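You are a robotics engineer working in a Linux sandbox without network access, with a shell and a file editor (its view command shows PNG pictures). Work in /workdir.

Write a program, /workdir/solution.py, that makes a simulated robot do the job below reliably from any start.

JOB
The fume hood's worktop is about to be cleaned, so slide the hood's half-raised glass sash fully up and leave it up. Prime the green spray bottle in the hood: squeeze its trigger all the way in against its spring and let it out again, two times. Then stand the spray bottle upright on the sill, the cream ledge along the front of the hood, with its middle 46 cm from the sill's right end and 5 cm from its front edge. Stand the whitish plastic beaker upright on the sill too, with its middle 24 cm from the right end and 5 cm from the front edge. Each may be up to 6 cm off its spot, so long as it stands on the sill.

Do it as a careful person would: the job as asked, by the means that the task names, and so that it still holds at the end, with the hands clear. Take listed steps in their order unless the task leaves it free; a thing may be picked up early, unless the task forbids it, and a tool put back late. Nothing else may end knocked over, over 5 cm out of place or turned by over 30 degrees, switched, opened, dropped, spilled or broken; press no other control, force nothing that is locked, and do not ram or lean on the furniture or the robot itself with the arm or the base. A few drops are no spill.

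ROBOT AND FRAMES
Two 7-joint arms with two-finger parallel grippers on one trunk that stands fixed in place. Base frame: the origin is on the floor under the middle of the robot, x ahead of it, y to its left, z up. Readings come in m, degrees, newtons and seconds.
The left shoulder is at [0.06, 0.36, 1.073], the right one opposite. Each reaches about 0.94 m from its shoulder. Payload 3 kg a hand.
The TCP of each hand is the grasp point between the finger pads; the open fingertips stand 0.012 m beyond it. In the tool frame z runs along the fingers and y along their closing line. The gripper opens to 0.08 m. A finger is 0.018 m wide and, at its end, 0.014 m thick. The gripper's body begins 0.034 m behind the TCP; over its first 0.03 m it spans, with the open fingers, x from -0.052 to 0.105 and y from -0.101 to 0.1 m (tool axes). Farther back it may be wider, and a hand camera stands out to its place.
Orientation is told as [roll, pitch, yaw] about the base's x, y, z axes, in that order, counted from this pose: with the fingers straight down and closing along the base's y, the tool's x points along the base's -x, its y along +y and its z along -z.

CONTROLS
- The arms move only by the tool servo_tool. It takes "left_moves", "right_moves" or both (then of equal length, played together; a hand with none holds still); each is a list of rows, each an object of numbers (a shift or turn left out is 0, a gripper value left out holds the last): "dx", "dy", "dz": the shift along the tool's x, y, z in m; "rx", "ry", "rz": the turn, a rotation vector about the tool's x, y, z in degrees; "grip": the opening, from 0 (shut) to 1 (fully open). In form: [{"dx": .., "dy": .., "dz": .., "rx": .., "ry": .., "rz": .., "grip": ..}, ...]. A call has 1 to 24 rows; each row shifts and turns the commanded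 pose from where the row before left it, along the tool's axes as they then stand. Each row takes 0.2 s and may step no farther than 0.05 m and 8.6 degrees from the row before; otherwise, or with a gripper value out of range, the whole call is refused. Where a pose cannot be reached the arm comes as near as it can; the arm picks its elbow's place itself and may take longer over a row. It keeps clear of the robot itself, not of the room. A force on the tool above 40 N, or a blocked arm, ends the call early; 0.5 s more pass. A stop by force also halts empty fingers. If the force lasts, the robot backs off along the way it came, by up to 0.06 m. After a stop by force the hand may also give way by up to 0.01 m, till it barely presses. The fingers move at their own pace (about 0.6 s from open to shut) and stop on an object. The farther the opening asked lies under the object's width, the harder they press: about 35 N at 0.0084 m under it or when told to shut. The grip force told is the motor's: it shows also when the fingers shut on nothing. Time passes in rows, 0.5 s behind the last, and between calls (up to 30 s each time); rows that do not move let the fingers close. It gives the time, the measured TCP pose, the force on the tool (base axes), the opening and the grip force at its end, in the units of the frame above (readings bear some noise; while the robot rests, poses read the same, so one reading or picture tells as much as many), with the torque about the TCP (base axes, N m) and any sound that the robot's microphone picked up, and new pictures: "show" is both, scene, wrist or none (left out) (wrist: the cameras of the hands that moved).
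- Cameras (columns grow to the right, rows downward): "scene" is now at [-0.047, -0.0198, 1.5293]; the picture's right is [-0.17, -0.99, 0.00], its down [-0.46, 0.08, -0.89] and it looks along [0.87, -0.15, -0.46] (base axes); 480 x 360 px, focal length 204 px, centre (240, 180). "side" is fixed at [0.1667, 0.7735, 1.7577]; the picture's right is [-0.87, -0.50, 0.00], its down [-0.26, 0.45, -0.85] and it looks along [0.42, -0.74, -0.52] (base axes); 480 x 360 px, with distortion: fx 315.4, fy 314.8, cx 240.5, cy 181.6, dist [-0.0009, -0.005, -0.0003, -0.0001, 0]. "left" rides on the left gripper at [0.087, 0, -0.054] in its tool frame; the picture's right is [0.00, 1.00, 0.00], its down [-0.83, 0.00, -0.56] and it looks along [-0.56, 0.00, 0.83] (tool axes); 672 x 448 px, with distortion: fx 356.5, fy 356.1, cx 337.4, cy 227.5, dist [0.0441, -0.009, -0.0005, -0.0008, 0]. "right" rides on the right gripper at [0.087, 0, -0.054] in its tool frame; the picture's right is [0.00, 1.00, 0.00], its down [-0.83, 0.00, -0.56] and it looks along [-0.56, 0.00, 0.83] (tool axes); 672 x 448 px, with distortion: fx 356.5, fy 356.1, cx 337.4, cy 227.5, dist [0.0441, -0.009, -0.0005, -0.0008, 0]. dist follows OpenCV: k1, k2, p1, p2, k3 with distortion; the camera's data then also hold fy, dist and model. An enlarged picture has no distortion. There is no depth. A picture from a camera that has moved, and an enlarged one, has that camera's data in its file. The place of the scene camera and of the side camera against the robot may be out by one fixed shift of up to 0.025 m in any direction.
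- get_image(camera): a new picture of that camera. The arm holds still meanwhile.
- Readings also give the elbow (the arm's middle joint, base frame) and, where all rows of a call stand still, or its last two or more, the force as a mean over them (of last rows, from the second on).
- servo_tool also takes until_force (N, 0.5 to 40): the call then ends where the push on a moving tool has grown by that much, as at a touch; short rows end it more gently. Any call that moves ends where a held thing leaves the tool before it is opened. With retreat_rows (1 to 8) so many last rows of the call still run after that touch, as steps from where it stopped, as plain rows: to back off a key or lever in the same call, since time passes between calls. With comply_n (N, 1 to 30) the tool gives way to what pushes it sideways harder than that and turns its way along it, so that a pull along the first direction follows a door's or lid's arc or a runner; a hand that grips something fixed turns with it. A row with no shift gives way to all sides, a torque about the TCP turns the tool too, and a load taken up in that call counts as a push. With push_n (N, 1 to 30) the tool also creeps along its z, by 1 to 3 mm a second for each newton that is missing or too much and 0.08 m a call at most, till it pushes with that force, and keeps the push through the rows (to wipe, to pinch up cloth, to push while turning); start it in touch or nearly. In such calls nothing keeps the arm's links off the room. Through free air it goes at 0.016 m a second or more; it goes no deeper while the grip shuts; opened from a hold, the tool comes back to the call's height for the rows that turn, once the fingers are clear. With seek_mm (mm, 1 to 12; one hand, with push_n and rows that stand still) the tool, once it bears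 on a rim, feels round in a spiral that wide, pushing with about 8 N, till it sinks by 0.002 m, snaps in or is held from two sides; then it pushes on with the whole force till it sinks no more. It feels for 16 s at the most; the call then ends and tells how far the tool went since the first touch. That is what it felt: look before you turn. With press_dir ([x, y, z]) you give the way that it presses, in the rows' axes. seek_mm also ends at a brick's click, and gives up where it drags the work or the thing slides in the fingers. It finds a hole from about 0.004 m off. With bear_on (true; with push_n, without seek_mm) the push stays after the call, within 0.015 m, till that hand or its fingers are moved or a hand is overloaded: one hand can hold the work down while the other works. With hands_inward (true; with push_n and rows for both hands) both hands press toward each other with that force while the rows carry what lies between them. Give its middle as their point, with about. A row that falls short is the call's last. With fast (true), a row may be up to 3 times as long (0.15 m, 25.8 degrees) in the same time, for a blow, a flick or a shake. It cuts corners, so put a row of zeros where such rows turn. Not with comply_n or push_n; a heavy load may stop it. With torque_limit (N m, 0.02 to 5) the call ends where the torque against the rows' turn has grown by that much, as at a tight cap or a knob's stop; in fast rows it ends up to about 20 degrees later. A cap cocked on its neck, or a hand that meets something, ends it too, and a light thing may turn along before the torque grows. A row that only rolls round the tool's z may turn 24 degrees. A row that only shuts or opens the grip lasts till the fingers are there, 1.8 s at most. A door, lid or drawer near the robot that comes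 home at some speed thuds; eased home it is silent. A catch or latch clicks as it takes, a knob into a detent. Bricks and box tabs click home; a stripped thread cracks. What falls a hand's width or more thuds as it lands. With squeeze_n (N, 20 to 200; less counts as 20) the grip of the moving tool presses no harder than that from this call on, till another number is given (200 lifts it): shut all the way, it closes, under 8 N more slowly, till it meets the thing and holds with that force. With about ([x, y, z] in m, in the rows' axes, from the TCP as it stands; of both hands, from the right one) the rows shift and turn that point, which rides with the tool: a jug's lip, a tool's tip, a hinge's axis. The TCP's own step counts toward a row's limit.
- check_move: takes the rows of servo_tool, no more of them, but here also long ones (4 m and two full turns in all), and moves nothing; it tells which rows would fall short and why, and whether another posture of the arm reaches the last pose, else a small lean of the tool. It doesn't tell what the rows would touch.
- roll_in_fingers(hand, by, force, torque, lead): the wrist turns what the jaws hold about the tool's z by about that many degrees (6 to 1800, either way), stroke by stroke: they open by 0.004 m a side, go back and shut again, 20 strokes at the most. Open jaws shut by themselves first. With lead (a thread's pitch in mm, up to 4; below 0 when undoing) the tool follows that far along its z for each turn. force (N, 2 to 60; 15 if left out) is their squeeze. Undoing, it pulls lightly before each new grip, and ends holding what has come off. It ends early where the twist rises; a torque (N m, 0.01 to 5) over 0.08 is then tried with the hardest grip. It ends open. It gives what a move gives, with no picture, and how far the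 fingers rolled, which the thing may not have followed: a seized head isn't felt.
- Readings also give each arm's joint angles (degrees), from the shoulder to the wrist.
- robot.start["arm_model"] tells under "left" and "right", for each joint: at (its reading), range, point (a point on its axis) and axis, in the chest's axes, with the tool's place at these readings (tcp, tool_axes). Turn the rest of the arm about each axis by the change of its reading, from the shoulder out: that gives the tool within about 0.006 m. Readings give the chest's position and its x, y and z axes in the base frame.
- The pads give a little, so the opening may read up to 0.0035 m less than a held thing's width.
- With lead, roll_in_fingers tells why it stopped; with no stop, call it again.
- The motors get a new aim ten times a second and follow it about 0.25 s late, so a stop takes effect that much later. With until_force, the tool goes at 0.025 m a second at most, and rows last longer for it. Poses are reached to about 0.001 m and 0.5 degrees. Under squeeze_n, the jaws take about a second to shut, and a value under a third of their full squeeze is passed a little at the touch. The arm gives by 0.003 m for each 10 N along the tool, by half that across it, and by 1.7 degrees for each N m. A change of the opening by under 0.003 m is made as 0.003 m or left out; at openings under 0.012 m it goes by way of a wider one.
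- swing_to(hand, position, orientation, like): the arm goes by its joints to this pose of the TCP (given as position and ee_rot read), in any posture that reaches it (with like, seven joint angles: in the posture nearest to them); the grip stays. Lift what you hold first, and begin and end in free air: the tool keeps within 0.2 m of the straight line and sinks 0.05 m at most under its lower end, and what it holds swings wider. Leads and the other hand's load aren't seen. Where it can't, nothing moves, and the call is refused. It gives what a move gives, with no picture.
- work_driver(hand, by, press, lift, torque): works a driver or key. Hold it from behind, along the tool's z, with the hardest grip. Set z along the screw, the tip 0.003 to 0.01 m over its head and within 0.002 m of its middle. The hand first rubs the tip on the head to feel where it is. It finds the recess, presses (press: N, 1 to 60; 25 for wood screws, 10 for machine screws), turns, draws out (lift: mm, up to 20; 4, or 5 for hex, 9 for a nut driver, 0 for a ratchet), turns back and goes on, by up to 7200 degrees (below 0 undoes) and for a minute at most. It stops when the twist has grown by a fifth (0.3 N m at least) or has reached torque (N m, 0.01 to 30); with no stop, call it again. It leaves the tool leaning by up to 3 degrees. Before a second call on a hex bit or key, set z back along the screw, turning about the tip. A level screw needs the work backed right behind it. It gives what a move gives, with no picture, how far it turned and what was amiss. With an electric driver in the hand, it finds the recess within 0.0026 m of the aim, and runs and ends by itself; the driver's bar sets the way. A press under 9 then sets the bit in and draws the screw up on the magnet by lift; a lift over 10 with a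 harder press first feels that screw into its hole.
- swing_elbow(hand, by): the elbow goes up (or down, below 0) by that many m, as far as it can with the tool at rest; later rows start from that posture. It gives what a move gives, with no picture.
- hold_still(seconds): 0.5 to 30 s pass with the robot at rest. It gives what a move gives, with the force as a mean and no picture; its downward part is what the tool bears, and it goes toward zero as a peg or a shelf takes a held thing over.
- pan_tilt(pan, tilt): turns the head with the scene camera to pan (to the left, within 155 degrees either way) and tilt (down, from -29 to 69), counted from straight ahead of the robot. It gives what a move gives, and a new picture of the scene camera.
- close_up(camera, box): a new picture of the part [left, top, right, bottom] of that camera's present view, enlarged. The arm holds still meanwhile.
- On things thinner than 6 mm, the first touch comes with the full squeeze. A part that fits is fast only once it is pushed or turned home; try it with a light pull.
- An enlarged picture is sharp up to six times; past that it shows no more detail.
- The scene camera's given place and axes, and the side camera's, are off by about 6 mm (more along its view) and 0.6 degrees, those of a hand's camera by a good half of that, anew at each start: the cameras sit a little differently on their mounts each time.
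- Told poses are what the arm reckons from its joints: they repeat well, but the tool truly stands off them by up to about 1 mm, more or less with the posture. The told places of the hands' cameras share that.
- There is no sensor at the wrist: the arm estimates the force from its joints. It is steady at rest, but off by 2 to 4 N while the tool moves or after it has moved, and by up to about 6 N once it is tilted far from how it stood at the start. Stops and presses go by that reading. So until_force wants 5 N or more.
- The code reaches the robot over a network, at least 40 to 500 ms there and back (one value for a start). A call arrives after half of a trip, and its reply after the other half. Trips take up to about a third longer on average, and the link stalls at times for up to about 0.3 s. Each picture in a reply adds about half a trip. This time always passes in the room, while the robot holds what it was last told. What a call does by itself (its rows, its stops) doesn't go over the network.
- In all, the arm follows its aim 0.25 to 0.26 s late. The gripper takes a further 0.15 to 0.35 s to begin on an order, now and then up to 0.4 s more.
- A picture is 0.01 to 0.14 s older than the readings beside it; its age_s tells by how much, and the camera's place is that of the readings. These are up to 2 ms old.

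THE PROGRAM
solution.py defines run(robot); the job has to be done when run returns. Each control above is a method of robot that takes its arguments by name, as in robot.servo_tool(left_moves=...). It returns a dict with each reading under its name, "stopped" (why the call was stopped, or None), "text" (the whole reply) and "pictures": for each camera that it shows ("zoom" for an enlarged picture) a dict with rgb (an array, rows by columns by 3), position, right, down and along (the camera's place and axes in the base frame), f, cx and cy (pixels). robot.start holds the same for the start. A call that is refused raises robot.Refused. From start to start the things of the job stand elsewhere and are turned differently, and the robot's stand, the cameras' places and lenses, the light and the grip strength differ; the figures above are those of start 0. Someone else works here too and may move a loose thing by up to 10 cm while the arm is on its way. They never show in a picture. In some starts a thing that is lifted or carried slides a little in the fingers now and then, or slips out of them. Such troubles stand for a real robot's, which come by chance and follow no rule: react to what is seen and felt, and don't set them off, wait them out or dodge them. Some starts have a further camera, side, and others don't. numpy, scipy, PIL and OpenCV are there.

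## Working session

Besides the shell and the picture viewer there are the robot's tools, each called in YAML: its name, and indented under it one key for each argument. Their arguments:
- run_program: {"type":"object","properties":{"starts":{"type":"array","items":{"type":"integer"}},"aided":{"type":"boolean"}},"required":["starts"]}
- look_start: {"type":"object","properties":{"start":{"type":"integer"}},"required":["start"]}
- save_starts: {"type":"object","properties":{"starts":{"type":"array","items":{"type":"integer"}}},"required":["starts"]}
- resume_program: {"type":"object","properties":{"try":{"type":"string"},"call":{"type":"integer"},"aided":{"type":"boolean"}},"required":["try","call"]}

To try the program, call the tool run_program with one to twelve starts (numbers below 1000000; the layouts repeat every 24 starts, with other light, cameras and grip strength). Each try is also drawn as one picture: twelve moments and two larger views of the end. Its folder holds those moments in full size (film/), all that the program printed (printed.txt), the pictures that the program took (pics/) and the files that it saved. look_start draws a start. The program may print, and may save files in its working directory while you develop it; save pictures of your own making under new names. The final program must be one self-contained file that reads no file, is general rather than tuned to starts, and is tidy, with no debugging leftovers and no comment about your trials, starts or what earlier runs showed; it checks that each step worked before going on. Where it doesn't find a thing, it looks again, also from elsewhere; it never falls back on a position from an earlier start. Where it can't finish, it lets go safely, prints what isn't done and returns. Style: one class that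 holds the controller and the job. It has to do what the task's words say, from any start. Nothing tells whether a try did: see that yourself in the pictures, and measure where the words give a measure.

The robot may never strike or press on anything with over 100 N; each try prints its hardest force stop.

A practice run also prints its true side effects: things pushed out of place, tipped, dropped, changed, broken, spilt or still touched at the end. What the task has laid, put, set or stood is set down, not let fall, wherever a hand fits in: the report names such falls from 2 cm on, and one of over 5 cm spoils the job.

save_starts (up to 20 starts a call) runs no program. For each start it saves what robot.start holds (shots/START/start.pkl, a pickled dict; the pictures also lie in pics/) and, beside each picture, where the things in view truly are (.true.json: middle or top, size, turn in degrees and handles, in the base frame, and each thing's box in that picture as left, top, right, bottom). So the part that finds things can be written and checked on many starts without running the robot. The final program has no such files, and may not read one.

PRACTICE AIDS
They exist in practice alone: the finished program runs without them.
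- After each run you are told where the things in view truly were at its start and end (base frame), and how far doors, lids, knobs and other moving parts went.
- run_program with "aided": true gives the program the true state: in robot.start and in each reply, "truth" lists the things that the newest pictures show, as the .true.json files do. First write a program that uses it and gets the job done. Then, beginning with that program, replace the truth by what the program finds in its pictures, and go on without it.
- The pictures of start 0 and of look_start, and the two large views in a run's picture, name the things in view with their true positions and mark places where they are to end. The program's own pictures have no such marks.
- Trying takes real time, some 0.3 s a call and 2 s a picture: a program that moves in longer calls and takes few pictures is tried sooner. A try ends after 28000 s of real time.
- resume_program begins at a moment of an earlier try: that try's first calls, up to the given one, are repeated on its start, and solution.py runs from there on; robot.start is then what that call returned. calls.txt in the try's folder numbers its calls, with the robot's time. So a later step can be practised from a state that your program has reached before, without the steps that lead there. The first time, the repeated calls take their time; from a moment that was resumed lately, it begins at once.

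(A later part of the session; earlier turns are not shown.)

View /workdir/runs/011_start70/film.png

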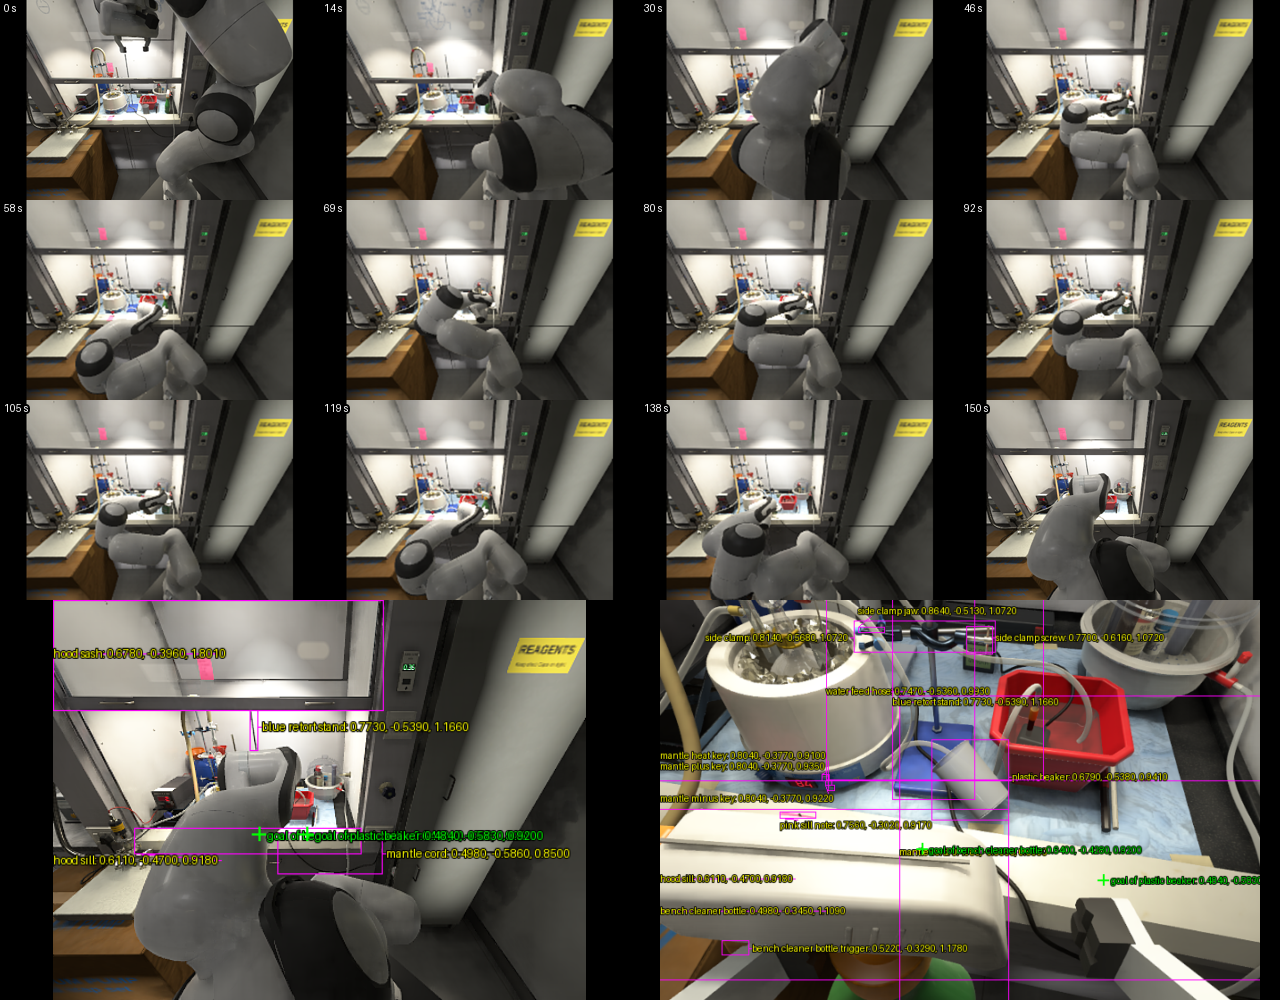

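```bash
cd /workdir && wc -l src/*.py && cat build.sh && cat src/0_head.py && cat src/2_ctl.py
```

```text
  156 src/0_head.py
  298 src/1_see.py
  219 src/2_ctl.py
   85 src/3_look.py
   62 src/3_stub.py
  291 src/4_job.py
   21 src/8_stub.py
   74 src/9_dev.py
   25 src/x1.py
   28 src/x2.py
 1259 total
#!/bin/bash
cat src/0_head.py src/1_see.py src/2_ctl.py src/3_look.py src/4_job.py src/9_dev.py > solution.py
"""Raise the fume hood's sash, prime the spray bottle, and stand it and the beaker on the sill.

All work is planned in the hood's frame: its origin is on the floor under the sill's front right
corner, x runs into the hood, y along the sill to the left and z up. Poses are 4 x 4 matrices.
Lengths are in metres and angles in degrees, except for the joint angles (radians).
"""
import itertools
import warnings
from types import SimpleNamespace

import cv2
import numpy as np
from scipy.optimize import least_squares, minimize
from scipy.spatial.transform import Rotation

# The hood.
WORKTOP, SILL, SILL_FRONT, SILL_BACK = 0.896, 0.918, 0.011, 0.093
SILL_EDGES = [                                  # one end, the other, and the way to the brighter side
    *[[(SILL_FRONT, y, SILL), (SILL_FRONT, y + 0.14, SILL), (1, 0, 0)] for y in (0.01, 0.15, 0.35)],
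    *[[(-0.005, y, 0.878), (-0.005, y + 0.14, 0.878), (0.7, 0, 0.7)] for y in (0.08, 0.35)],
    *[[(SILL_BACK, y, SILL), (SILL_BACK, y + 0.09, SILL), (-1, 0, 0)] for y in (0.01, 0.15)]]
END_EDGES = [[(0.014, 0.006, SILL), (0.075, 0.006, SILL), (0, 1, 0)],
             [(0.105, 0.0055, 0.912), (0.145, 0.0055, 0.912), (0, -1, 0)],
             [(0.145, 0.0055, 0.912), (0.19, 0.0055, 0.912), (0, -1, 0)]]
HANDLE_X, HANDLE_Y, HANDLE_LENGTH = 0.014, 0.185, 0.09
RAIL_X, RAIL_BELOW, RAIL_ABOVE = 0.038, 0.0225, 0.0165   # the sash's lower rail, about its handle
SASH_PULL = 24                                  # newtons; more than the sash's friction
FIXTURES = [                                    # boxes to keep clear of: x, x, y, y, z, z
    (-0.016, 1, -1, 0.004, 0, 3),               # right wall and post
    (-0.06, 1, -1, -0.13, 0, 3),                # cabinet beside the hood
    (-0.065, 0, -0.097, -0.04, 1.148, 1.206),   # gas knob
    (-0.045, 0, -0.11, -0.05, 0.9, 0.99),       # plug
    (0, SILL_BACK, 0, 1.02, 0, SILL),           # sill
    (0, 1, 0, 1.02, 0, WORKTOP),                # worktop
    (0.163, 0.35, 0.208, 0.39, 0, 0.999),       # cooling bath
    (0.16, 0.3, 0.3, 0.38, 0, 1.035),           # its hoses
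    (0.36, 1, 0, 0.25, 0, 1.2),                 # desiccator
    (0.11, 1, 0.52, 1.02, 0, 1.06),             # heating mantle
    (0.2, 1, 0.44, 1.02, 0, 1.5),               # stand and glassware
    (-0.1, 1, 0.7, 1.02, 0, 1.5),               # gas hose
    (-0.6, 0, 0.7, 1.5, 0, 1.05),               # box in front of the hood
]
TURNING_SPOTS = [(0.145, 0.125), (0.145, 0.117), (0.16, 0.12)]   # free worktop beside the bath

# The job: where the two things are to stand (from the sill's front edge, from its right end).
SPOTS, SPOT_TOLERANCE = {"bottle": (0.05, 0.46), "beaker": (0.05, 0.24)}, 0.04
SQUEEZES = 2

# The spray bottle, about its axis and from its foot; the nozzle points along its x.
NECK_GRIP, TRIGGER_GRIP, HEAD_GRIP = 0.139, 0.168, 0.215
COLLAR_RADIUS, TRIGGER_OUT, TRIGGER_IN = 0.0165, 0.0475, 0.0365
TRIGGER_SPAN = ((TRIGGER_OUT - COLLAR_RADIUS) / 2, 0, TRIGGER_GRIP)
BOTTLE_BALLS = ([(x, y, z, 0.012) for x in (-0.028, 0, 0.028) for y in (-0.014, 0.014)
                 for z in (0.012, 0.045, 0.075)] + [(0, 0, 0.1, 0.032), (0, 0, 0.145, 0.017)]
                + [(x, 0, z, 0.017) for x in (-0.024, 0.008, 0.042) for z in (0.17, 0.21)])
BOTTLE_RINGS = [                                # round parts: the colour, and rings of (z, half length, half width)
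    ("label", [(0.003, 0.04, 0.0228), (0.068, 0.04, 0.0228)]),
    ("green", [(0.068, 0.04, 0.0228), (0.077, 0.0397, 0.023), (0.091, 0.035, 0.022), (0.1356, 0.0135, 0.0135)]),
    ("green", [(0.13, 0.012, 0.012), (0.1617, 0.012, 0.012)]),
    ("orange", [(0.1617, 0.015, 0.015), (0.1755, 0.015, 0.015)]),
    ("orange", [(0.1755, 0.0093, 0.0093), (0.195, 0.0093, 0.0093)])]
BOTTLE_SLABS = [                                # flat parts: the colour, half the thickness, and corners (x, z)
    ("orange", 0.0055, [(0.031, 0.202), (0.0365, 0.202), (0.0465, 0.175), (0.0405, 0.175)]),
    ("orange", 0.0055, [(0.0465, 0.175), (0.0405, 0.175), (0.0395, 0.156), (0.0435, 0.156)]),
    ("orange", 0.006, [(0.0435, 0.2065), (0.057, 0.2065), (0.057, 0.22), (0.0435, 0.22)]),
    ("white", 0.011, [(0.0435, 0.2023), (0.0435, 0.224), (-0.025, 0.224), (-0.017, 0.192), (0.013, 0.192)]),
    ("white", 0.011, [(-0.017, 0.192), (-0.025, 0.224), (-0.033, 0.213), (-0.039, 0.185), (-0.036, 0.181)])]

# The beaker.
BEAKER_HEIGHT, BEAKER_RIM, BEAKER_BASE, BEAKER_GRIP = 0.094, 0.0318, 0.026, 0.074
BEAKER_BALLS = ([(0.024 * np.cos(a), 0.024 * np.sin(a), 0.089, 0.009) for a in np.arange(12) * np.pi / 6]
                + [(0, 0, 0.065, 0.031), (0, 0, 0.027, 0.027)])

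# The hand, in the tool's frame.
FULL_OPENING = 0.08
GRIPS = {kind: SimpleNamespace(opening=opening, least=least, most=most, squeeze=squeeze, release=release)
         for kind, opening, least, most, squeeze, release in (
             ("neck", 0.06, 0.02, 0.042, 200, 0.048), ("head", 0.06, 0.015, 0.036, 200, 0.06),
             ("trigger", 0.08, 0.047, 0.055, 200, 0.08), ("wall", 0.08, 0.045, 0.068, 20, 0.08))}
FINGERS_DOWN = np.diag([-1.0, 1.0, -1.0])
CAMERA_PLACE, CAMERA_DIP = np.array([0.0864, 0, -0.0533]), 34.26
FINGER_EDGES = np.array([                       # from the pad's face: one end, the other, the way across
    [(0.0082, 0.0093, -0.004), (0.0082, 0.0093, 0.009), (0, 1, 0)],
    [(0.0082, 0.0142, -0.004), (0.0082, 0.0142, 0.009), (0, 1, 0)],
    [(0.0082, 0.001, 0.01), (0.0082, 0.013, 0.01), (0.7, 0, 0.7)],
    [(0.006, 0.0085, -0.0049), (-0.005, 0.0085, -0.0049), (0, 1, 0)],
    [(0.0072, 0.0094, -0.0059), (0.0072, 0.0125, -0.01), (0, 0.78, 0.62)]])
FINGER_BLOCKS = [[(-0.001, 0.011), (0.015, 0.011), (-0.001, -0.006), (0.016, -0.006)],
                 [(0.008, -0.004), (0.016, -0.004), (0.018, -0.02), (0.03, -0.02)]]
HAND_BALLS = ([(0, 0, -0.23, 0.05), (0, 0, -0.19, 0.05), (0, 0, -0.14, 0.046), (0, 0.075, -0.13, 0.025),
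               (0, -0.08, -0.13, 0.025), (0.091, 0, -0.068, 0.02), (-0.034, 0, -0.062, 0.022)]
              + [(x, y, -0.045, 0.01) for x in (-0.011, 0.011) for y in np.linspace(-0.092, 0.092, 9)]
              + [(0, y, -0.085, 0.029) for y in np.linspace(-0.072, 0.072, 5)])
FINGER_BALLS = [(0, s * y, z, 0.011) for s in (-1, 1) for y, z in ((0.047, 0.002), (0.056, -0.024))]
LEVEL_POSTURE = np.array([35.0, 10.0, -15.0, 120.0, -130.0, 45.0, -35.0])   # elbow up, camera on top
MIN_CLEARANCE, GOOD_CLEARANCE = 0.005, 0.02


def wrap(angle):
    return (angle + 180) % 360 - 180


def turned(axis, angle):
    return Rotation.from_euler(axis, angle, degrees=True).as_matrix()


def pose(position, axes):
    result = np.eye(4)
    result[:3, :3], result[:3, 3] = axes, position
    return result


def apply(frame, points):
    return np.asarray(points, float) @ frame[:3, :3].T + frame[:3, 3]


def aimed(position, heading, pitch, roll=0):
    """The tool pose with the fingers along a heading, pitched down, and the camera on top."""
    return pose(position, turned("z", heading) @ turned("y", pitch - 90) @ FINGERS_DOWN @ turned("z", 180 + roll))


def backed(tool, distance):
    """The tool drawn back from what it points at, rising by 30 degrees at the most."""
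    way = tool[:3, 2].copy()
    way[2] = max(way[2], -0.577 * np.linalg.norm(way[:2]))
    return pose(tool[:3, 3] - distance * way / np.linalg.norm(way), tool[:3, :3])


def lookout(hold):
    """A pose before a grip from which the hand's camera sees the whole of the thing."""
    heading, pitch = np.degrees([np.arctan2(hold[1, 2], hold[0, 2]), -np.arcsin(hold[2, 2])])
    return aimed(backed(hold, 0.1 + max(0, pitch - 30) / 750)[:3, 3], heading, min(pitch, 30))


def shifted(tool, shift):
    return pose(tool[:3, 3] + shift, tool[:3, :3])


def heading_of(frame):
    return np.degrees(np.arctan2(frame[1, 0], frame[0, 0]))


def lean_of(frame):
    return np.degrees(np.arccos(min(1.0, frame[2, 2])))


def gap_between(a, b):
    """How far two poses lie apart: the distance and the angle."""
    return (np.linalg.norm(a[:3, 3] - b[:3, 3]),
            np.degrees(Rotation.from_matrix(a[:3, :3].T @ b[:3, :3]).magnitude()))


def placed_balls(frame, balls):
    balls = np.array(balls)
    return np.column_stack([apply(frame, balls[:, :3]), balls[:, 3]])


class HoodJob:
    """The robot's controller and the job it does at the fume hood."""

    def __init__(self, robot):
        self.robot = robot
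        self.reading = dict(robot.start)
        self.hood = np.eye(4)          # the hood's frame in the base frame
        self.commanded = {}            # each tool's commanded pose in the base frame
        self.camera_shift = {}         # each hand camera's offset from its told place, in the tool's axes
        self.sash_edge = None          # height of the sash's lower edge
        self.things = {}               # the bottle's and the beaker's last seen poses
        self.hand = "right"
        self.squeezes = 0
        for hand in ("left", "right"):
            self.commanded[hand] = self.measured(hand)

    # ------------------------------------------------------------------ readings

    def call(self, control, **arguments):
        reply = getattr(self.robot, control)(**arguments)
        self.reading.update(reply)
        return reply

    def measured(self, hand):
        """The measured tool pose in the base frame."""
        axes = turned("xyz", self.reading[hand + "_ee_rot"]) @ FINGERS_DOWN
        return pose(self.reading[hand + "_position"], axes)

    @property
    def tool(self):
        return np.linalg.inv(self.hood) @ self.measured(self.hand)

    @property
    def joints(self):
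        return np.radians(self.reading[self.hand + "_joint angles"])

    @property
    def width(self):
        return self.reading[self.hand + "_width"]

    @property
    def force(self):
        return np.array(self.reading[self.hand + "_ft_force"])

    # ------------------------------------------------------------------ the arm's model

    def forward(self, joints):
        """Tool poses, and points on the joints' axes with these axes, for rows of joint angles."""
        model = self.robot.start["arm_model"][self.hand]
        chest = np.linalg.inv(self.hood) @ pose(self.reading["chest position"], np.transpose(self.reading["chest axes"]))
        axes, place = np.tile(chest[:3, :3], (len(joints), 1, 1)), chest[:3, 3]
        points, directions = [], []
        for point, axis, change in zip(model["point"], model["axis"], (joints - np.radians(model["at"])).T):
            axis = axis / np.linalg.norm(axis)
            points.append(axes @ point + place)
            directions.append(axes @ axis)
            axes = axes @ Rotation.from_rotvec(np.outer(change, axis)).as_matrix()
            place = points[-1] - axes @ point
        tools = np.tile(np.eye(4), (len(joints), 1, 1))
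        tools[:, :3, :3], tools[:, :3, 3] = axes @ np.transpose(model["tool_axes"]), axes @ model["tcp"] + place
        return tools, np.stack(points, 1), np.stack(directions, 1)

    def solve(self, targets, joints, rounds):
        """The joint angles for these poses by the least joint motion, and how far they fall short."""
        low, high = np.radians(self.robot.start["arm_model"][self.hand]["range"]).T
        for step in range(rounds + 1):
            tools, points, directions = self.forward(joints)
            twist = Rotation.from_matrix(targets[:, :3, :3] @ tools[:, :3, :3].transpose(0, 2, 1)).as_rotvec()
            error = np.column_stack([targets[:, :3, 3] - tools[:, :3, 3], 0.3 * twist])
            if step == rounds:
                return joints, np.linalg.norm(error, axis=1)
            jacobian = np.concatenate([np.cross(directions, tools[:, None, :3, 3] - points), 0.3 * directions], 2)
            normal = jacobian.transpose(0, 2, 1) @ jacobian + 3e-4 * np.eye(6)
            change = (jacobian @ np.linalg.solve(normal, error[..., None]))[..., 0]
            change /= np.maximum(1, np.abs(change).max(1) / 0.3)[:, None]
            joints = np.clip(joints + change, low + 0.08, high - 0.08)

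    def clearance(self, joints, avoid, loads=None):
        """The least gap from the arm to the hood and the things to avoid, and from its load to these."""
        tools, points, directions = self.forward(joints)
        elbow, wrist = points[:, 3], points[:, 4]
        ahead = directions[:, 4] * np.sign(np.sum(directions[:, 4] * (wrist - elbow), 1))[:, None]
        side = directions[:, 5] * (1 if self.hand == "right" else -1)
        flange = tools[:, :3, 3] - 0.207 * tools[:, :3, 2]
        links = [(elbow, 0.11), (wrist - 0.3 * ahead, 0.06), (wrist - 0.22 * ahead, 0.06),
                 (wrist - 0.14 * ahead + 0.07 * side, 0.045), (wrist - 0.07 * ahead + 0.08 * side, 0.045),
                 (wrist + 0.06 * side, 0.055), (wrist, 0.055), (0.7 * wrist + 0.3 * flange - 0.04 * side, 0.055)]
        on_tool = np.tile(np.array(HAND_BALLS + FINGER_BALLS), (len(joints), 1, 1))
        if loads is not None:
            on_tool = np.concatenate([on_tool, loads], 1)
        centres = np.concatenate([np.stack([centre for centre, _ in links], 1),
                                  on_tool[..., :3] @ tools[:, :3, :3].transpose(0, 2, 1) + tools[:, None, :3, 3]], 1)
        radii = np.concatenate([[radius for _, radius in links], on_tool[0, :, 3]])
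        sash = [] if "sash" not in avoid else [(HANDLE_X - 0.005, 0.08, 0, 1.02, self.sash_edge, 3)]
        boxes = np.array(FIXTURES + sash, np.float32)
        centres = centres.astype(np.float32)[:, :, None]
        outside = np.maximum(np.maximum(boxes[:, ::2] - centres, centres - boxes[:, 1::2]), 0)
        gaps = np.sqrt(np.einsum("nbki,nbki->nbk", outside, outside).min(2))
        for name in set(avoid) & set(self.things):
            balls = placed_balls(self.things[name], BOTTLE_BALLS if name == "bottle" else BEAKER_BALLS).astype(np.float32)
            apart = centres - balls[:, :3]
            gaps = np.minimum(gaps, (np.sqrt(np.einsum("nbki,nbki->nbk", apart, apart)) - balls[:, 3]).min(2))
        return (gaps - radii).min(1)

    def rehearse(self, legs, joints=None):
        """The least clearance along each of many like paths, or -1 where the arm can't follow.

        Each leg is (the poses it ends at, the things to avoid, the balls of the load or None).
        """
        count = len(legs[0][0])
        joints = np.tile(self.joints if joints is None else joints, (count, 1))
        starts = self.forward(joints)[0]
        least = np.full(count, 1.0)
        for ends, avoid, loads in legs:
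            ends = np.array(ends)
            shift = ends[:, :3, 3] - starts[:, :3, 3]
            twist = Rotation.from_matrix(starts[:, :3, :3].transpose(0, 2, 1) @ ends[:, :3, :3]).as_rotvec()
            steps = int(max(np.linalg.norm(shift, axis=1).max() / 0.03, np.linalg.norm(twist, axis=1).max() / 0.14)) + 1
            for part in np.arange(1, steps + 1) / steps:
                live = np.flatnonzero(least > -0.01)
                if not len(live):
                    return least
                targets = starts[live].copy()
                targets[:, :3, 3] += part * shift[live]
                targets[:, :3, :3] = targets[:, :3, :3] @ Rotation.from_rotvec(part * twist[live]).as_matrix()
                joints[live], short = self.solve(targets, joints[live], 3)
                gaps = self.clearance(joints[live], avoid, None if loads is None else np.array(loads)[live])
                least[live] = np.minimum(least[live], np.where(short < 0.001, gaps, -1))
            starts = ends
        return least

    @staticmethod
    def pick_best(costs, clearances):
        """The index of the cheapest choice, a tight one costing more; None if none is clear."""
        total = np.array(costs, float) + 20 * np.maximum(0, 1 - clearances / GOOD_CLEARANCE) ** 2
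        total[clearances < MIN_CLEARANCE] = np.inf
        return int(total.argmin()) if np.isfinite(total).any() else None

    # ------------------------------------------------------------------ moving

    def move(self, *targets, step=0.035, turn=7.0, opening=None, **options):
        """Move the tool through these poses in straight lines; gives why it stopped, or None."""
        rows, here = [], self.commanded[self.hand]
        for target in targets:
            target = self.hood @ target
            distance, angle = gap_between(here, target)
            count = int(max(distance / step, angle / turn)) + 1
            twist = Rotation.from_matrix(here[:3, :3].T @ target[:3, :3]).as_rotvec(degrees=True) / count
            axes = here[:3, :3]
            for _ in range(count):
                shift = axes.T @ (target[:3, 3] - here[:3, 3]) / count
                rows.append(dict(zip(("dx", "dy", "dz", "rx", "ry", "rz"), map(float, (*shift, *twist)))))
                axes = axes @ Rotation.from_rotvec(twist, degrees=True).as_matrix()
            here = target
        if opening is not None:
            rows[0]["grip"] = opening / FULL_OPENING
        for first in range(0, len(rows), 24):
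            stopped = self.call("servo_tool", **{self.hand + "_moves": rows[first:first + 24]}, **options)["stopped"]
            if stopped:
                self.commanded[self.hand] = self.measured(self.hand)
                return stopped
        self.commanded[self.hand] = here
        return None

    def reach(self, *targets, **options):
        """Move through free air and make sure that the tool arrives."""
        stopped = self.move(*targets, **options)
        distance, angle = gap_between(self.tool, targets[-1])
        if not stopped and (distance > 0.003 or angle > 1.5):
            self.commanded[self.hand] = self.measured(self.hand)
            stopped = self.move(targets[-1])
            distance, angle = gap_between(self.tool, targets[-1])
        if stopped or distance > 0.005 or angle > 2.5:
            raise RuntimeError(f"the {self.hand} hand did not get where it should: {stopped or 'it fell short'}")

    def grip(self, opening, **options):
        """Drive the jaws to an opening; gives the width that they come to."""
        if self.call("servo_tool", **{self.hand + "_moves": [{"grip": opening / FULL_OPENING}]}, **options)["stopped"]:
            self.commanded[self.hand] = self.measured(self.hand)
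        return self.width

    def swing(self, target, roll=0):
        """Take the working posture at a pose in front of the hood."""
        seed = LEVEL_POSTURE + [heading_of(self.hood) * (1 if self.hand == "right" else -1), 0, 0, 0, 0, 0, roll]
        joints, short = self.solve(target[None], np.radians(seed)[None], 40)
        on_the_way = self.clearance(np.linspace(self.joints, joints[0], 30), ["sash"])
        if short[0] > 0.001 or on_the_way.min() < MIN_CLEARANCE:
            return False
        goal = self.hood @ target
        with warnings.catch_warnings():
            warnings.simplefilter("ignore")     # level fingers are at these angles' gimbal lock
            angles = Rotation.from_matrix(goal[:3, :3] @ FINGERS_DOWN).as_euler("xyz", degrees=True)
        try:
            self.call("swing_to", hand=self.hand, position=goal[:3, 3].tolist(), orientation=angles.tolist(),
                      like=np.degrees(joints[0]).tolist())
        except self.robot.Refused:
            return False
        self.commanded[self.hand] = self.measured(self.hand)
        return gap_between(self.tool, target)[0] < 0.01

    def choose(self, costs, legs, detours=True):
        """Pick one of many like paths; gives its index and the poses to pass on the way to its start."""
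        here = self.tool
        ways = [[], [backed(here, 0.06)], [aimed((-0.04, 0.27, 1.2), -15, 15)], [aimed((-0.02, 0.3, 1.27), -5, 40)]]
        for way in ways if detours else ways[:1]:
            lead = [([via] * len(costs), legs[0][1], None) for via in way]
            best = self.pick_best(costs, self.rehearse(lead + legs))
            if best is not None:
                return best, way
        return None, None

    def park(self, hand):
        """Move an idle hand aside, before its own shoulder."""
        working, self.hand = self.hand, hand
        side = 1 if hand == "left" else -1
        self.move(np.linalg.inv(self.hood) @ pose((0.27, 0.42 * side, 1.5), FINGERS_DOWN), step=0.045)
        self.hand = working
```

```bash
cd /workdir && cat src/3_look.py && cat src/4_job.py
```

```text
    # ------------------------------------------------------------------ looking

    def picture(self, camera, shot=None):
        """A camera's picture, a new one unless it is given, with the camera's pose in the hood's frame."""
        picture = prepared(shot or self.call("get_image", camera=camera)["pictures"][camera])
        if camera in self.camera_shift:
            hide_fingers(picture, self.camera_shift[camera], self.reading[camera + "_width"])
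            picture.camera = picture.camera @ np.linalg.inv(mount()) @ mount(self.camera_shift[camera])
        picture.camera = np.linalg.inv(self.hood) @ picture.camera
        return picture

    def find_hood(self):
        """Find the hood's frame from its sill; gives the pictures in which it was found."""
        shots = {camera: self.robot.start["pictures"][camera] for camera in ("left", "right", "scene")}
        for hand in ("left", "right"):
            self.camera_shift[hand] = find_camera_shift(prepared(shots[hand]), self.reading[hand + "_width"])
        start = self.measured(self.hand)
        for pan in (None, 0, -40, 40):
            if pan is not None:
                self.move(pose(start[:3, 3] + (0, 0, 0.03), turned("z", pan / 2 - 15) @ start[:3, :3]))
                shots["scene"] = self.call("pan_tilt", pan=pan, tilt=35)["pictures"]["scene"]
                shots[self.hand] = self.call("get_image", camera=self.hand)["pictures"][self.hand]
            for camera in (self.hand, "scene"):
                score, hood = search_sill(self.picture(camera, shots[camera]))
                if score > 0.75:
                    self.hood = hood
                    if self.refine_hood([self.picture(hand, shots[hand]) for hand in ("left", "right")], 0.08):
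                        return [self.picture(camera, shot) for camera, shot in shots.items()]
                    self.hood = np.eye(4)
        raise RuntimeError("the hood's sill can't be seen")

    def refine_hood(self, pictures, doubt):
        """Correct the hood's frame by pictures of the sill's right end; False if they don't show it."""
        move, quality = fit_sill(pictures, doubt)
        if quality < 0.4:
            return False
        self.hood = self.hood @ move
        for picture in pictures:
            picture.camera = np.linalg.inv(move) @ picture.camera
        return True

    def view(self, target, heading, elevation, distance):
        """Point the hand's camera at a place, from as near to the wished side as the arm can."""
        costs, tools = [], []
        for turn, rise, farther in itertools.product((0, -12, 12, -24), (0, 10, 20, -10), (0, -0.05, 0.05)):
            ray = aimed(target, heading + turn, elevation + rise)[:3, 2]
            tool = aimed(target - (distance + farther) * ray, heading + turn, elevation + rise - CAMERA_DIP + 6)
            tools.append(shifted(tool, -tool[:3, :3] @ CAMERA_PLACE))
            costs.append(abs(turn) + abs(rise) + 150 * abs(farther))
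        best, detour = self.choose(costs, [(tools, ["sash", "bottle", "beaker"], None)])
        if best is not None:
            self.reach(*detour, tools[best], step=0.045, turn=8, opening=FULL_OPENING)
        return best is not None

    def spot(self, name, picture):
        """Note and give the pose in which a picture shows a thing to stand; None if it doesn't."""
        if name == "beaker":
            seen = find_beaker(picture)
        else:
            seen = find_bottle(picture, self.things[name]) if name in self.things else None
            if seen is None or gap_between(seen, self.things[name])[0] > 0.01:
                seen = find_bottle(picture)
        if seen is not None:
            self.things[name] = seen
        return seen

    def glance(self, name):
        return self.spot(name, self.picture(self.hand))

    def find(self, name):
        """Look over the worktop for both things, from one side after another till the named one is seen."""
        known = {name: thing[:2, 3] for name, thing in self.things.items()}
        corner = (0.14, 0.2)
        middle = np.mean(list(known.values()) or [corner], 0)
        for place, heading, elevation in ((middle, -5, 45), (known.get(name, corner), -30, 40), (corner, -20, 55),
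                                          ((0.12, 0.42), 10, 50), (middle, -45, 35)):
            if self.view(np.array([*place, 1.0]), heading, elevation, 0.37):
                picture = self.picture(self.hand)
                if not self.things:
                    self.refine_hood([picture], 0.02)
                seen = {each: self.spot(each, picture) for each in ("bottle", "beaker")}
                if seen[name] is not None:
                    return seen[name]
        raise RuntimeError(f"the {name} is nowhere seen standing")

    # ------------------------------------------------------------------ the sash

    def raise_sash(self, pictures):
        """Pull the sash up by its right handle until it meets its stop, and see that it stays there."""
        for _ in range(4):
            handle = self.find_handle(pictures)
            hold = aimed(handle + [0.001, 0, 0], 0, 0, 90)
            self.reach(backed(hold, 0.025))
            self.move(hold, until_force=10)
            top = self.pull_up() if self.grip(0) > 0.003 and self.width < 0.015 else None
            self.grip(0.045)
            self.reach(backed(self.tool, 0.07))
            pictures = [self.picture(self.hand)]
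            seen = fit_handle(pictures[0], self.tool[2, 3])
            if top is not None and seen is not None and abs(seen[2] - top) < 0.008:
                self.sash_edge = top - RAIL_BELOW
                return
        raise RuntimeError("the sash did not go up or did not stay up")

    def find_handle(self, pictures):
        """Bring the hand before the sash's rail, with its jaws upright, and give the handle's middle."""
        for _ in range(3):
            handle = np.array([HANDLE_X, HANDLE_Y, search_rail(pictures)])
            self.sash_edge = handle[2] - RAIL_BELOW
            if any(self.swing(backed(aimed(handle, 0, 0, 90), back), roll=90) for back in (0.11, 0.08, 0.06)):
                self.grip(0.045)
                pictures = [self.picture(self.hand)]
                handle = fit_handle(pictures[0], handle[2])
                if handle is not None:
                    self.reach(backed(aimed(handle, 0, 0, 90), 0.045))
                    closer = fit_handle(self.picture(self.hand), handle[2])
                    if closer is not None:
                        return closer
            pictures = pictures + [self.picture("scene")]
        raise RuntimeError("the sash's handle can't be found or reached")

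    def pull_up(self):
        """Raise the held handle until it stops twice at the same height; gives that height, or None."""
        start, idle = self.tool, self.force[2]
        self.move(shifted(start, [0, 0, 0.012]), step=0.006)
        last = None
        for _ in range(8):
            rise = self.tool[2, 3] - start[2, 3] + (0.23 if last is None else 0.015)
            stopped = self.move(shifted(start, [0, 0, rise]), step=0.01 if last is None else 0.002,
                                until_force=float(np.clip(SASH_PULL + self.force[2] - idle, 6, SASH_PULL)))
            height = self.tool[2, 3]
            if not 0.003 < self.width < 0.015:
                return None
            if stopped and last is not None and abs(height - last) < 0.003:
                return height
            last = height if stopped else None
        return None

    # ------------------------------------------------------------------ taking and setting down

    def grips_on(self, name, kind):
        """The ways to grip a thing as it stands: (cost, tool pose) for each."""
        thing, grips = self.things[name], []
        nozzle = heading_of(thing)
        if kind == "neck":          # level, under the trigger, which must not point at the palm
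            for heading in range(-70, 41, 5):
                off = abs(wrap(nozzle - heading - 180))
                if off >= 45:
                    grips.append((max(0, 55 - off) / 2, backed(aimed(apply(thing, (0, 0, NECK_GRIP)), heading, 0), 0.004)))
        elif kind == "head":        # steeply, on the flat sides, with the nozzle toward the robot
            for off in (0, -8, -16, -24, 8):
                heading = wrap(nozzle - 180 + off)
                if abs(heading) < 80:
                    grips.append((8 + abs(off), aimed(apply(thing, (0.008, 0, HEAD_GRIP)), heading, 60)))
        elif kind == "trigger":     # one pad on the trigger and the other behind the collar
            for side, off in itertools.product((90, -90), range(-12, 13, 3)):
                heading = wrap(nozzle + side + off)
                if abs(heading) < 80:
                    grips.append((abs(off), backed(aimed(apply(thing, TRIGGER_SPAN), heading, 3), 0.002)))
        else:                       # round the beaker, below its rim
            for heading, pitch in itertools.product(range(-40, 61, 10), (15, 30, 45, 60)):
                middle = apply(thing, (0, 0, BEAKER_GRIP + 0.008 * pitch / 45))
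                grips.append((abs(pitch - 30) / 5, backed(aimed(middle, heading, pitch), 0.006)))
        return grips

    def plan(self, name, choices):
        """Pick the best of these choices for a thing that the arm can do with room to spare.

        A choice is (cost, kind of grip, tool pose at the grip, the thing's poses on its way).
        """
        if not choices:
            return None
        thing = self.things[name]
        everything = ["sash", "bottle", "beaker"]
        others = [other for other in everything if other != name]
        holds = [hold for _, _, hold, _ in choices]
        legs = [([lookout(hold) for hold in holds], everything, None),
                ([backed(hold, 0.09) for hold in holds], others, None), (holds, others, None)]
        in_hand = [np.linalg.inv(hold) @ thing for hold in holds]
        loads = [placed_balls(frame, BOTTLE_BALLS if name == "bottle" else BEAKER_BALLS) for frame in in_hand]
        stages = len(choices[0][3])
        for stage in range(stages):
            tools = [way[stage] @ np.linalg.inv(frame) for (_, _, _, way), frame in zip(choices, in_hand)]
            legs.append((tools, others, loads if 0 < stage < stages - 1 else None))
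        legs.append(([backed(tool, 0.08) for tool in legs[-1][0]], others, None))
        best, detour = self.choose([cost for cost, _, _, _ in choices], legs)
        if best is None:
            return None
        _, kind, hold, way = choices[best]
        return SimpleNamespace(name=name, kind=kind, detour=detour, hold=hold, in_hand=in_hand[best],
                               way=[stage @ np.linalg.inv(in_hand[best]) for stage in way])

    def close_in(self, plan):
        """Bring the open jaws round the thing, after a last look; False if it is not as planned."""
        planned = self.things[plan.name]
        self.reach(*plan.detour, lookout(plan.hold), opening=GRIPS[plan.kind].opening)
        seen = self.glance(plan.name)
        if seen is None:
            return False
        on_thing = apply(np.linalg.inv(planned), plan.hold[:3, 3])
        shift = apply(seen, on_thing) - plan.hold[:3, 3]
        if np.linalg.norm(shift) > 0.008 or abs(wrap(heading_of(seen) - heading_of(planned))) > 6:
            return False
        plan.hold = shifted(plan.hold, shift * [1, 1, 0])
        self.reach(backed(plan.hold, 0.09), backed(plan.hold, 0.02), step=0.025)
        if self.move(plan.hold, step=0.005, until_force=8):
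            self.withdraw()
            return False
        return True

    def withdraw(self):
        here = np.linalg.inv(self.hood) @ self.commanded[self.hand]
        self.reach(backed(here, 0.015), backed(here, 0.08), step=0.018)

    def holds(self, plan):
        return GRIPS[plan.kind].least < self.width < GRIPS[plan.kind].most

    def carry(self, plan):
        """Take a thing along its way and set it down, or put it back if the way is blocked."""
        if not self.close_in(plan):
            return
        self.grip(0, squeeze_n=GRIPS[plan.kind].squeeze)
        rest = plan.hold
        if self.holds(plan):
            plan.way[0] = shifted(plan.hold, [0, 0, plan.way[0][2, 3] - plan.hold[2, 3]])
            *way, rest = plan.way
            if self.move(*way, step=0.015, turn=4) and self.holds(plan):
                passed = np.argmin([gap_between(self.tool, a)[0] + gap_between(self.tool, b)[0] - gap_between(a, b)[0]
                                    for a, b in zip([plan.hold] + way, way)])
                self.move(*way[:max(passed, 1)][::-1], step=0.015, turn=4)
                rest = plan.hold
            if self.holds(plan) and gap_between(self.tool, rest)[0] < 0.06:
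                self.move(shifted(rest, [0, 0, -0.006]), step=0.002, until_force=6)
                self.things[plan.name] = rest @ plan.in_hand
        self.grip(GRIPS[plan.kind].release)
        if 0.002 < self.tool[2, 3] - rest[2, 3] < 0.015 and plan.kind == "neck":
            self.move(shifted(self.tool, [0, 0, rest[2, 3] - self.tool[2, 3]]), step=0.004)
        self.withdraw()

    @staticmethod
    def moved_to(thing, hold, spot, floor, heading):
        """The thing's pose when the hand that holds it has turned to a heading and put it on a spot."""
        turn = heading - np.degrees(np.arctan2(hold[1, 2], hold[0, 2]))
        return pose((*spot, floor), turned("z", turn) @ thing[:3, :3])

    # ------------------------------------------------------------------ the bottle

    def prime_bottle(self):
        """Turn the bottle on the worktop until the jaws can span its trigger, then squeeze that."""
        turns = 0
        for _ in range(12):
            bottle = self.glance("bottle") if "bottle" in self.things else None
            if bottle is None:
                bottle = self.find("bottle")
            plan = None
            if lean_of(bottle) < 3 + turns:
                plan = self.plan("bottle", [(cost, "trigger", hold, []) for cost, hold in self.grips_on("bottle", "trigger")])
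            if plan is None:
                self.turn_bottle(TURNING_SPOTS[turns // 2 % len(TURNING_SPOTS)])
                turns += 1
            elif self.close_in(plan):
                self.squeeze_trigger(plan.hold)
                self.withdraw()
                if self.squeezes >= SQUEEZES:
                    return
        raise RuntimeError(f"the trigger was squeezed only {self.squeezes} times")

    def turn_bottle(self, spot):
        """Lift the bottle a little and turn it toward lying across the way that the hand comes in."""
        bottle, choices = self.things["bottle"], []
        for kind, headings in (("neck", range(-55, 1, 5)), ("head", range(-85, 11, 5))):
            for (cost, hold), heading in itertools.product(self.grips_on("bottle", kind), headings):
                rest = self.moved_to(bottle, hold, spot, WORKTOP, heading)
                nozzle = heading_of(rest) if kind == "neck" else heading + 180
                left_to_turn = abs(wrap(2 * (nozzle - 65))) / 2
                lift = [0, 0, max(bottle[2, 3], WORKTOP) + 0.014]
                way = [shifted(stage, lift - stage[:3, 3] * [0, 0, 1]) for stage in (bottle, rest)] + [rest]
                choices.append((cost + max(left_to_turn, 10) + left_to_turn / 10, kind, hold, way))
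        plan = self.plan("bottle", choices)
        if plan is None:
            raise RuntimeError("the bottle can't be gripped where it stands")
        self.carry(plan)

    def squeeze_trigger(self, hold):
        """Squeeze the trigger home and let it out, with the pad behind the collar keeping its place."""
        toward_nozzle = hold[:3, 1] * np.sign(hold[:3, 1] @ self.things["bottle"][:3, 0])
        free, pressed = COLLAR_RADIUS + TRIGGER_OUT, COLLAR_RADIUS + TRIGGER_IN
        hold, centred = self.centre_on_trigger(hold)
        while self.squeezes < SQUEEZES:
            self.grip(free + 0.006, squeeze_n=200)
            self.move(shifted(hold, -toward_nozzle * (free - pressed) / 2), step=0.0035, opening=0)
            home = -0.006 < self.grip(0) - pressed < 0.002
            self.move(hold, step=0.0035, opening=FULL_OPENING)
            let_out = self.grip(FULL_OPENING) > free + 0.005
            self.squeezes += home and let_out
            hold, centred = self.centre_on_trigger(hold)
            if not (home and let_out and centred):
                return

    def centre_on_trigger(self, hold):
        """Centre the open jaws on trigger and collar; gives that pose, and whether these were seen."""
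        bottle = find_bottle(self.picture(self.hand), self.things["bottle"], least=0.2)
        if bottle is None:
            return hold, False
        self.things["bottle"] = bottle
        off = apply(bottle, TRIGGER_SPAN) - hold[:3, 3]
        shift = hold[:3, 1] * (off @ hold[:3, 1]) + hold[:3, 2] * [1, 1, 0] * (off @ hold[:3, 2] - 0.003)
        if 0.0015 < np.linalg.norm(shift) < 0.015:
            hold = shifted(hold, shift)
            self.move(hold, step=0.003)
        return hold, True

    # ------------------------------------------------------------------ the sill

    def stand_on_sill(self, name):
        """Bring a thing to its spot on the sill, until it is seen to stand there."""
        for _ in range(7):
            thing = self.find(name)
            if self.stands_on(thing, SPOTS[name]):
                return
            plan = self.plan_to_sill(name, SPOTS[name])
            if plan is None:
                raise RuntimeError(f"there is no clear way to bring the {name} to its spot")
            self.carry(plan)
        raise RuntimeError(f"the {name} does not stand on its spot")

    @staticmethod
    def stands_on(thing, spot):
        return (np.linalg.norm(thing[:2, 3] - spot) < SPOT_TOLERANCE and abs(thing[2, 3] - SILL) < 0.008
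                and abs(thing[0, 3] - (SILL_FRONT + SILL_BACK) / 2) < 0.02 and lean_of(thing) < 6)

    def plan_to_sill(self, name, spot):
        """Plan a low way along the sill, or failing that one over whatever stands in it."""
        thing, kind = self.things[name], "neck" if name == "bottle" else "wall"
        for height, lane, slack in ((0.02, 0.045, 0), (0.02, 0.035, -0.02), (0.02, 0.035, 0.02), (0.11, 0.045, 0)):
            choices = []
            for (cost, hold), heading in itertools.product(self.grips_on(name, kind), range(-30, 51, 10)):
                rest = self.moved_to(thing, hold, (spot[0], spot[1] + slack), SILL, heading)
                lifted = shifted(thing, [0, 0, SILL + height - thing[2, 3]])
                swing = Rotation.from_matrix(rest[:3, :3] @ thing[:3, :3].T)
                out = pose((lane, thing[1, 3] + 0.15 * (rest[1, 3] - thing[1, 3]), SILL + height),
                           Rotation.from_rotvec(swing.as_rotvec() / 2).as_matrix() @ thing[:3, :3])
                along = pose((lane, rest[1, 3], SILL + height), rest[:3, :3])
                across = abs(wrap(2 * (heading_of(rest) - 90))) / 4 if name == "bottle" else 0
                choices.append((cost + across + np.degrees(swing.magnitude()) / 10, kind, hold,
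                                [lifted, out, along, shifted(rest, [0, 0, 0.02]), rest]))
            plan = self.plan(name, choices)
            if plan is not None:
                return plan
        return None

    # ------------------------------------------------------------------ the whole job

    def open_hood(self):
        pictures = self.find_hood()
        self.park("left")
        self.raise_sash(pictures)

    def run(self):
        steps = [("raising the sash", self.open_hood),
                 ("priming the spray bottle", self.prime_bottle),
                 ("standing the spray bottle on the sill", lambda: self.stand_on_sill("bottle")),
                 ("standing the beaker on the sill", lambda: self.stand_on_sill("beaker")),
                 ("checking the spray bottle's place", lambda: self.stand_on_sill("bottle"))]
        try:
            while steps:
                steps[0][1]()
                steps.pop(0)
            print("The job is done.")
        except (RuntimeError, self.robot.Refused) as trouble:
            print(f"Stopped because {trouble}. Not done: {', '.join(name for name, _ in steps)}.")


def run(robot):
    HoodJob(robot).run()
```

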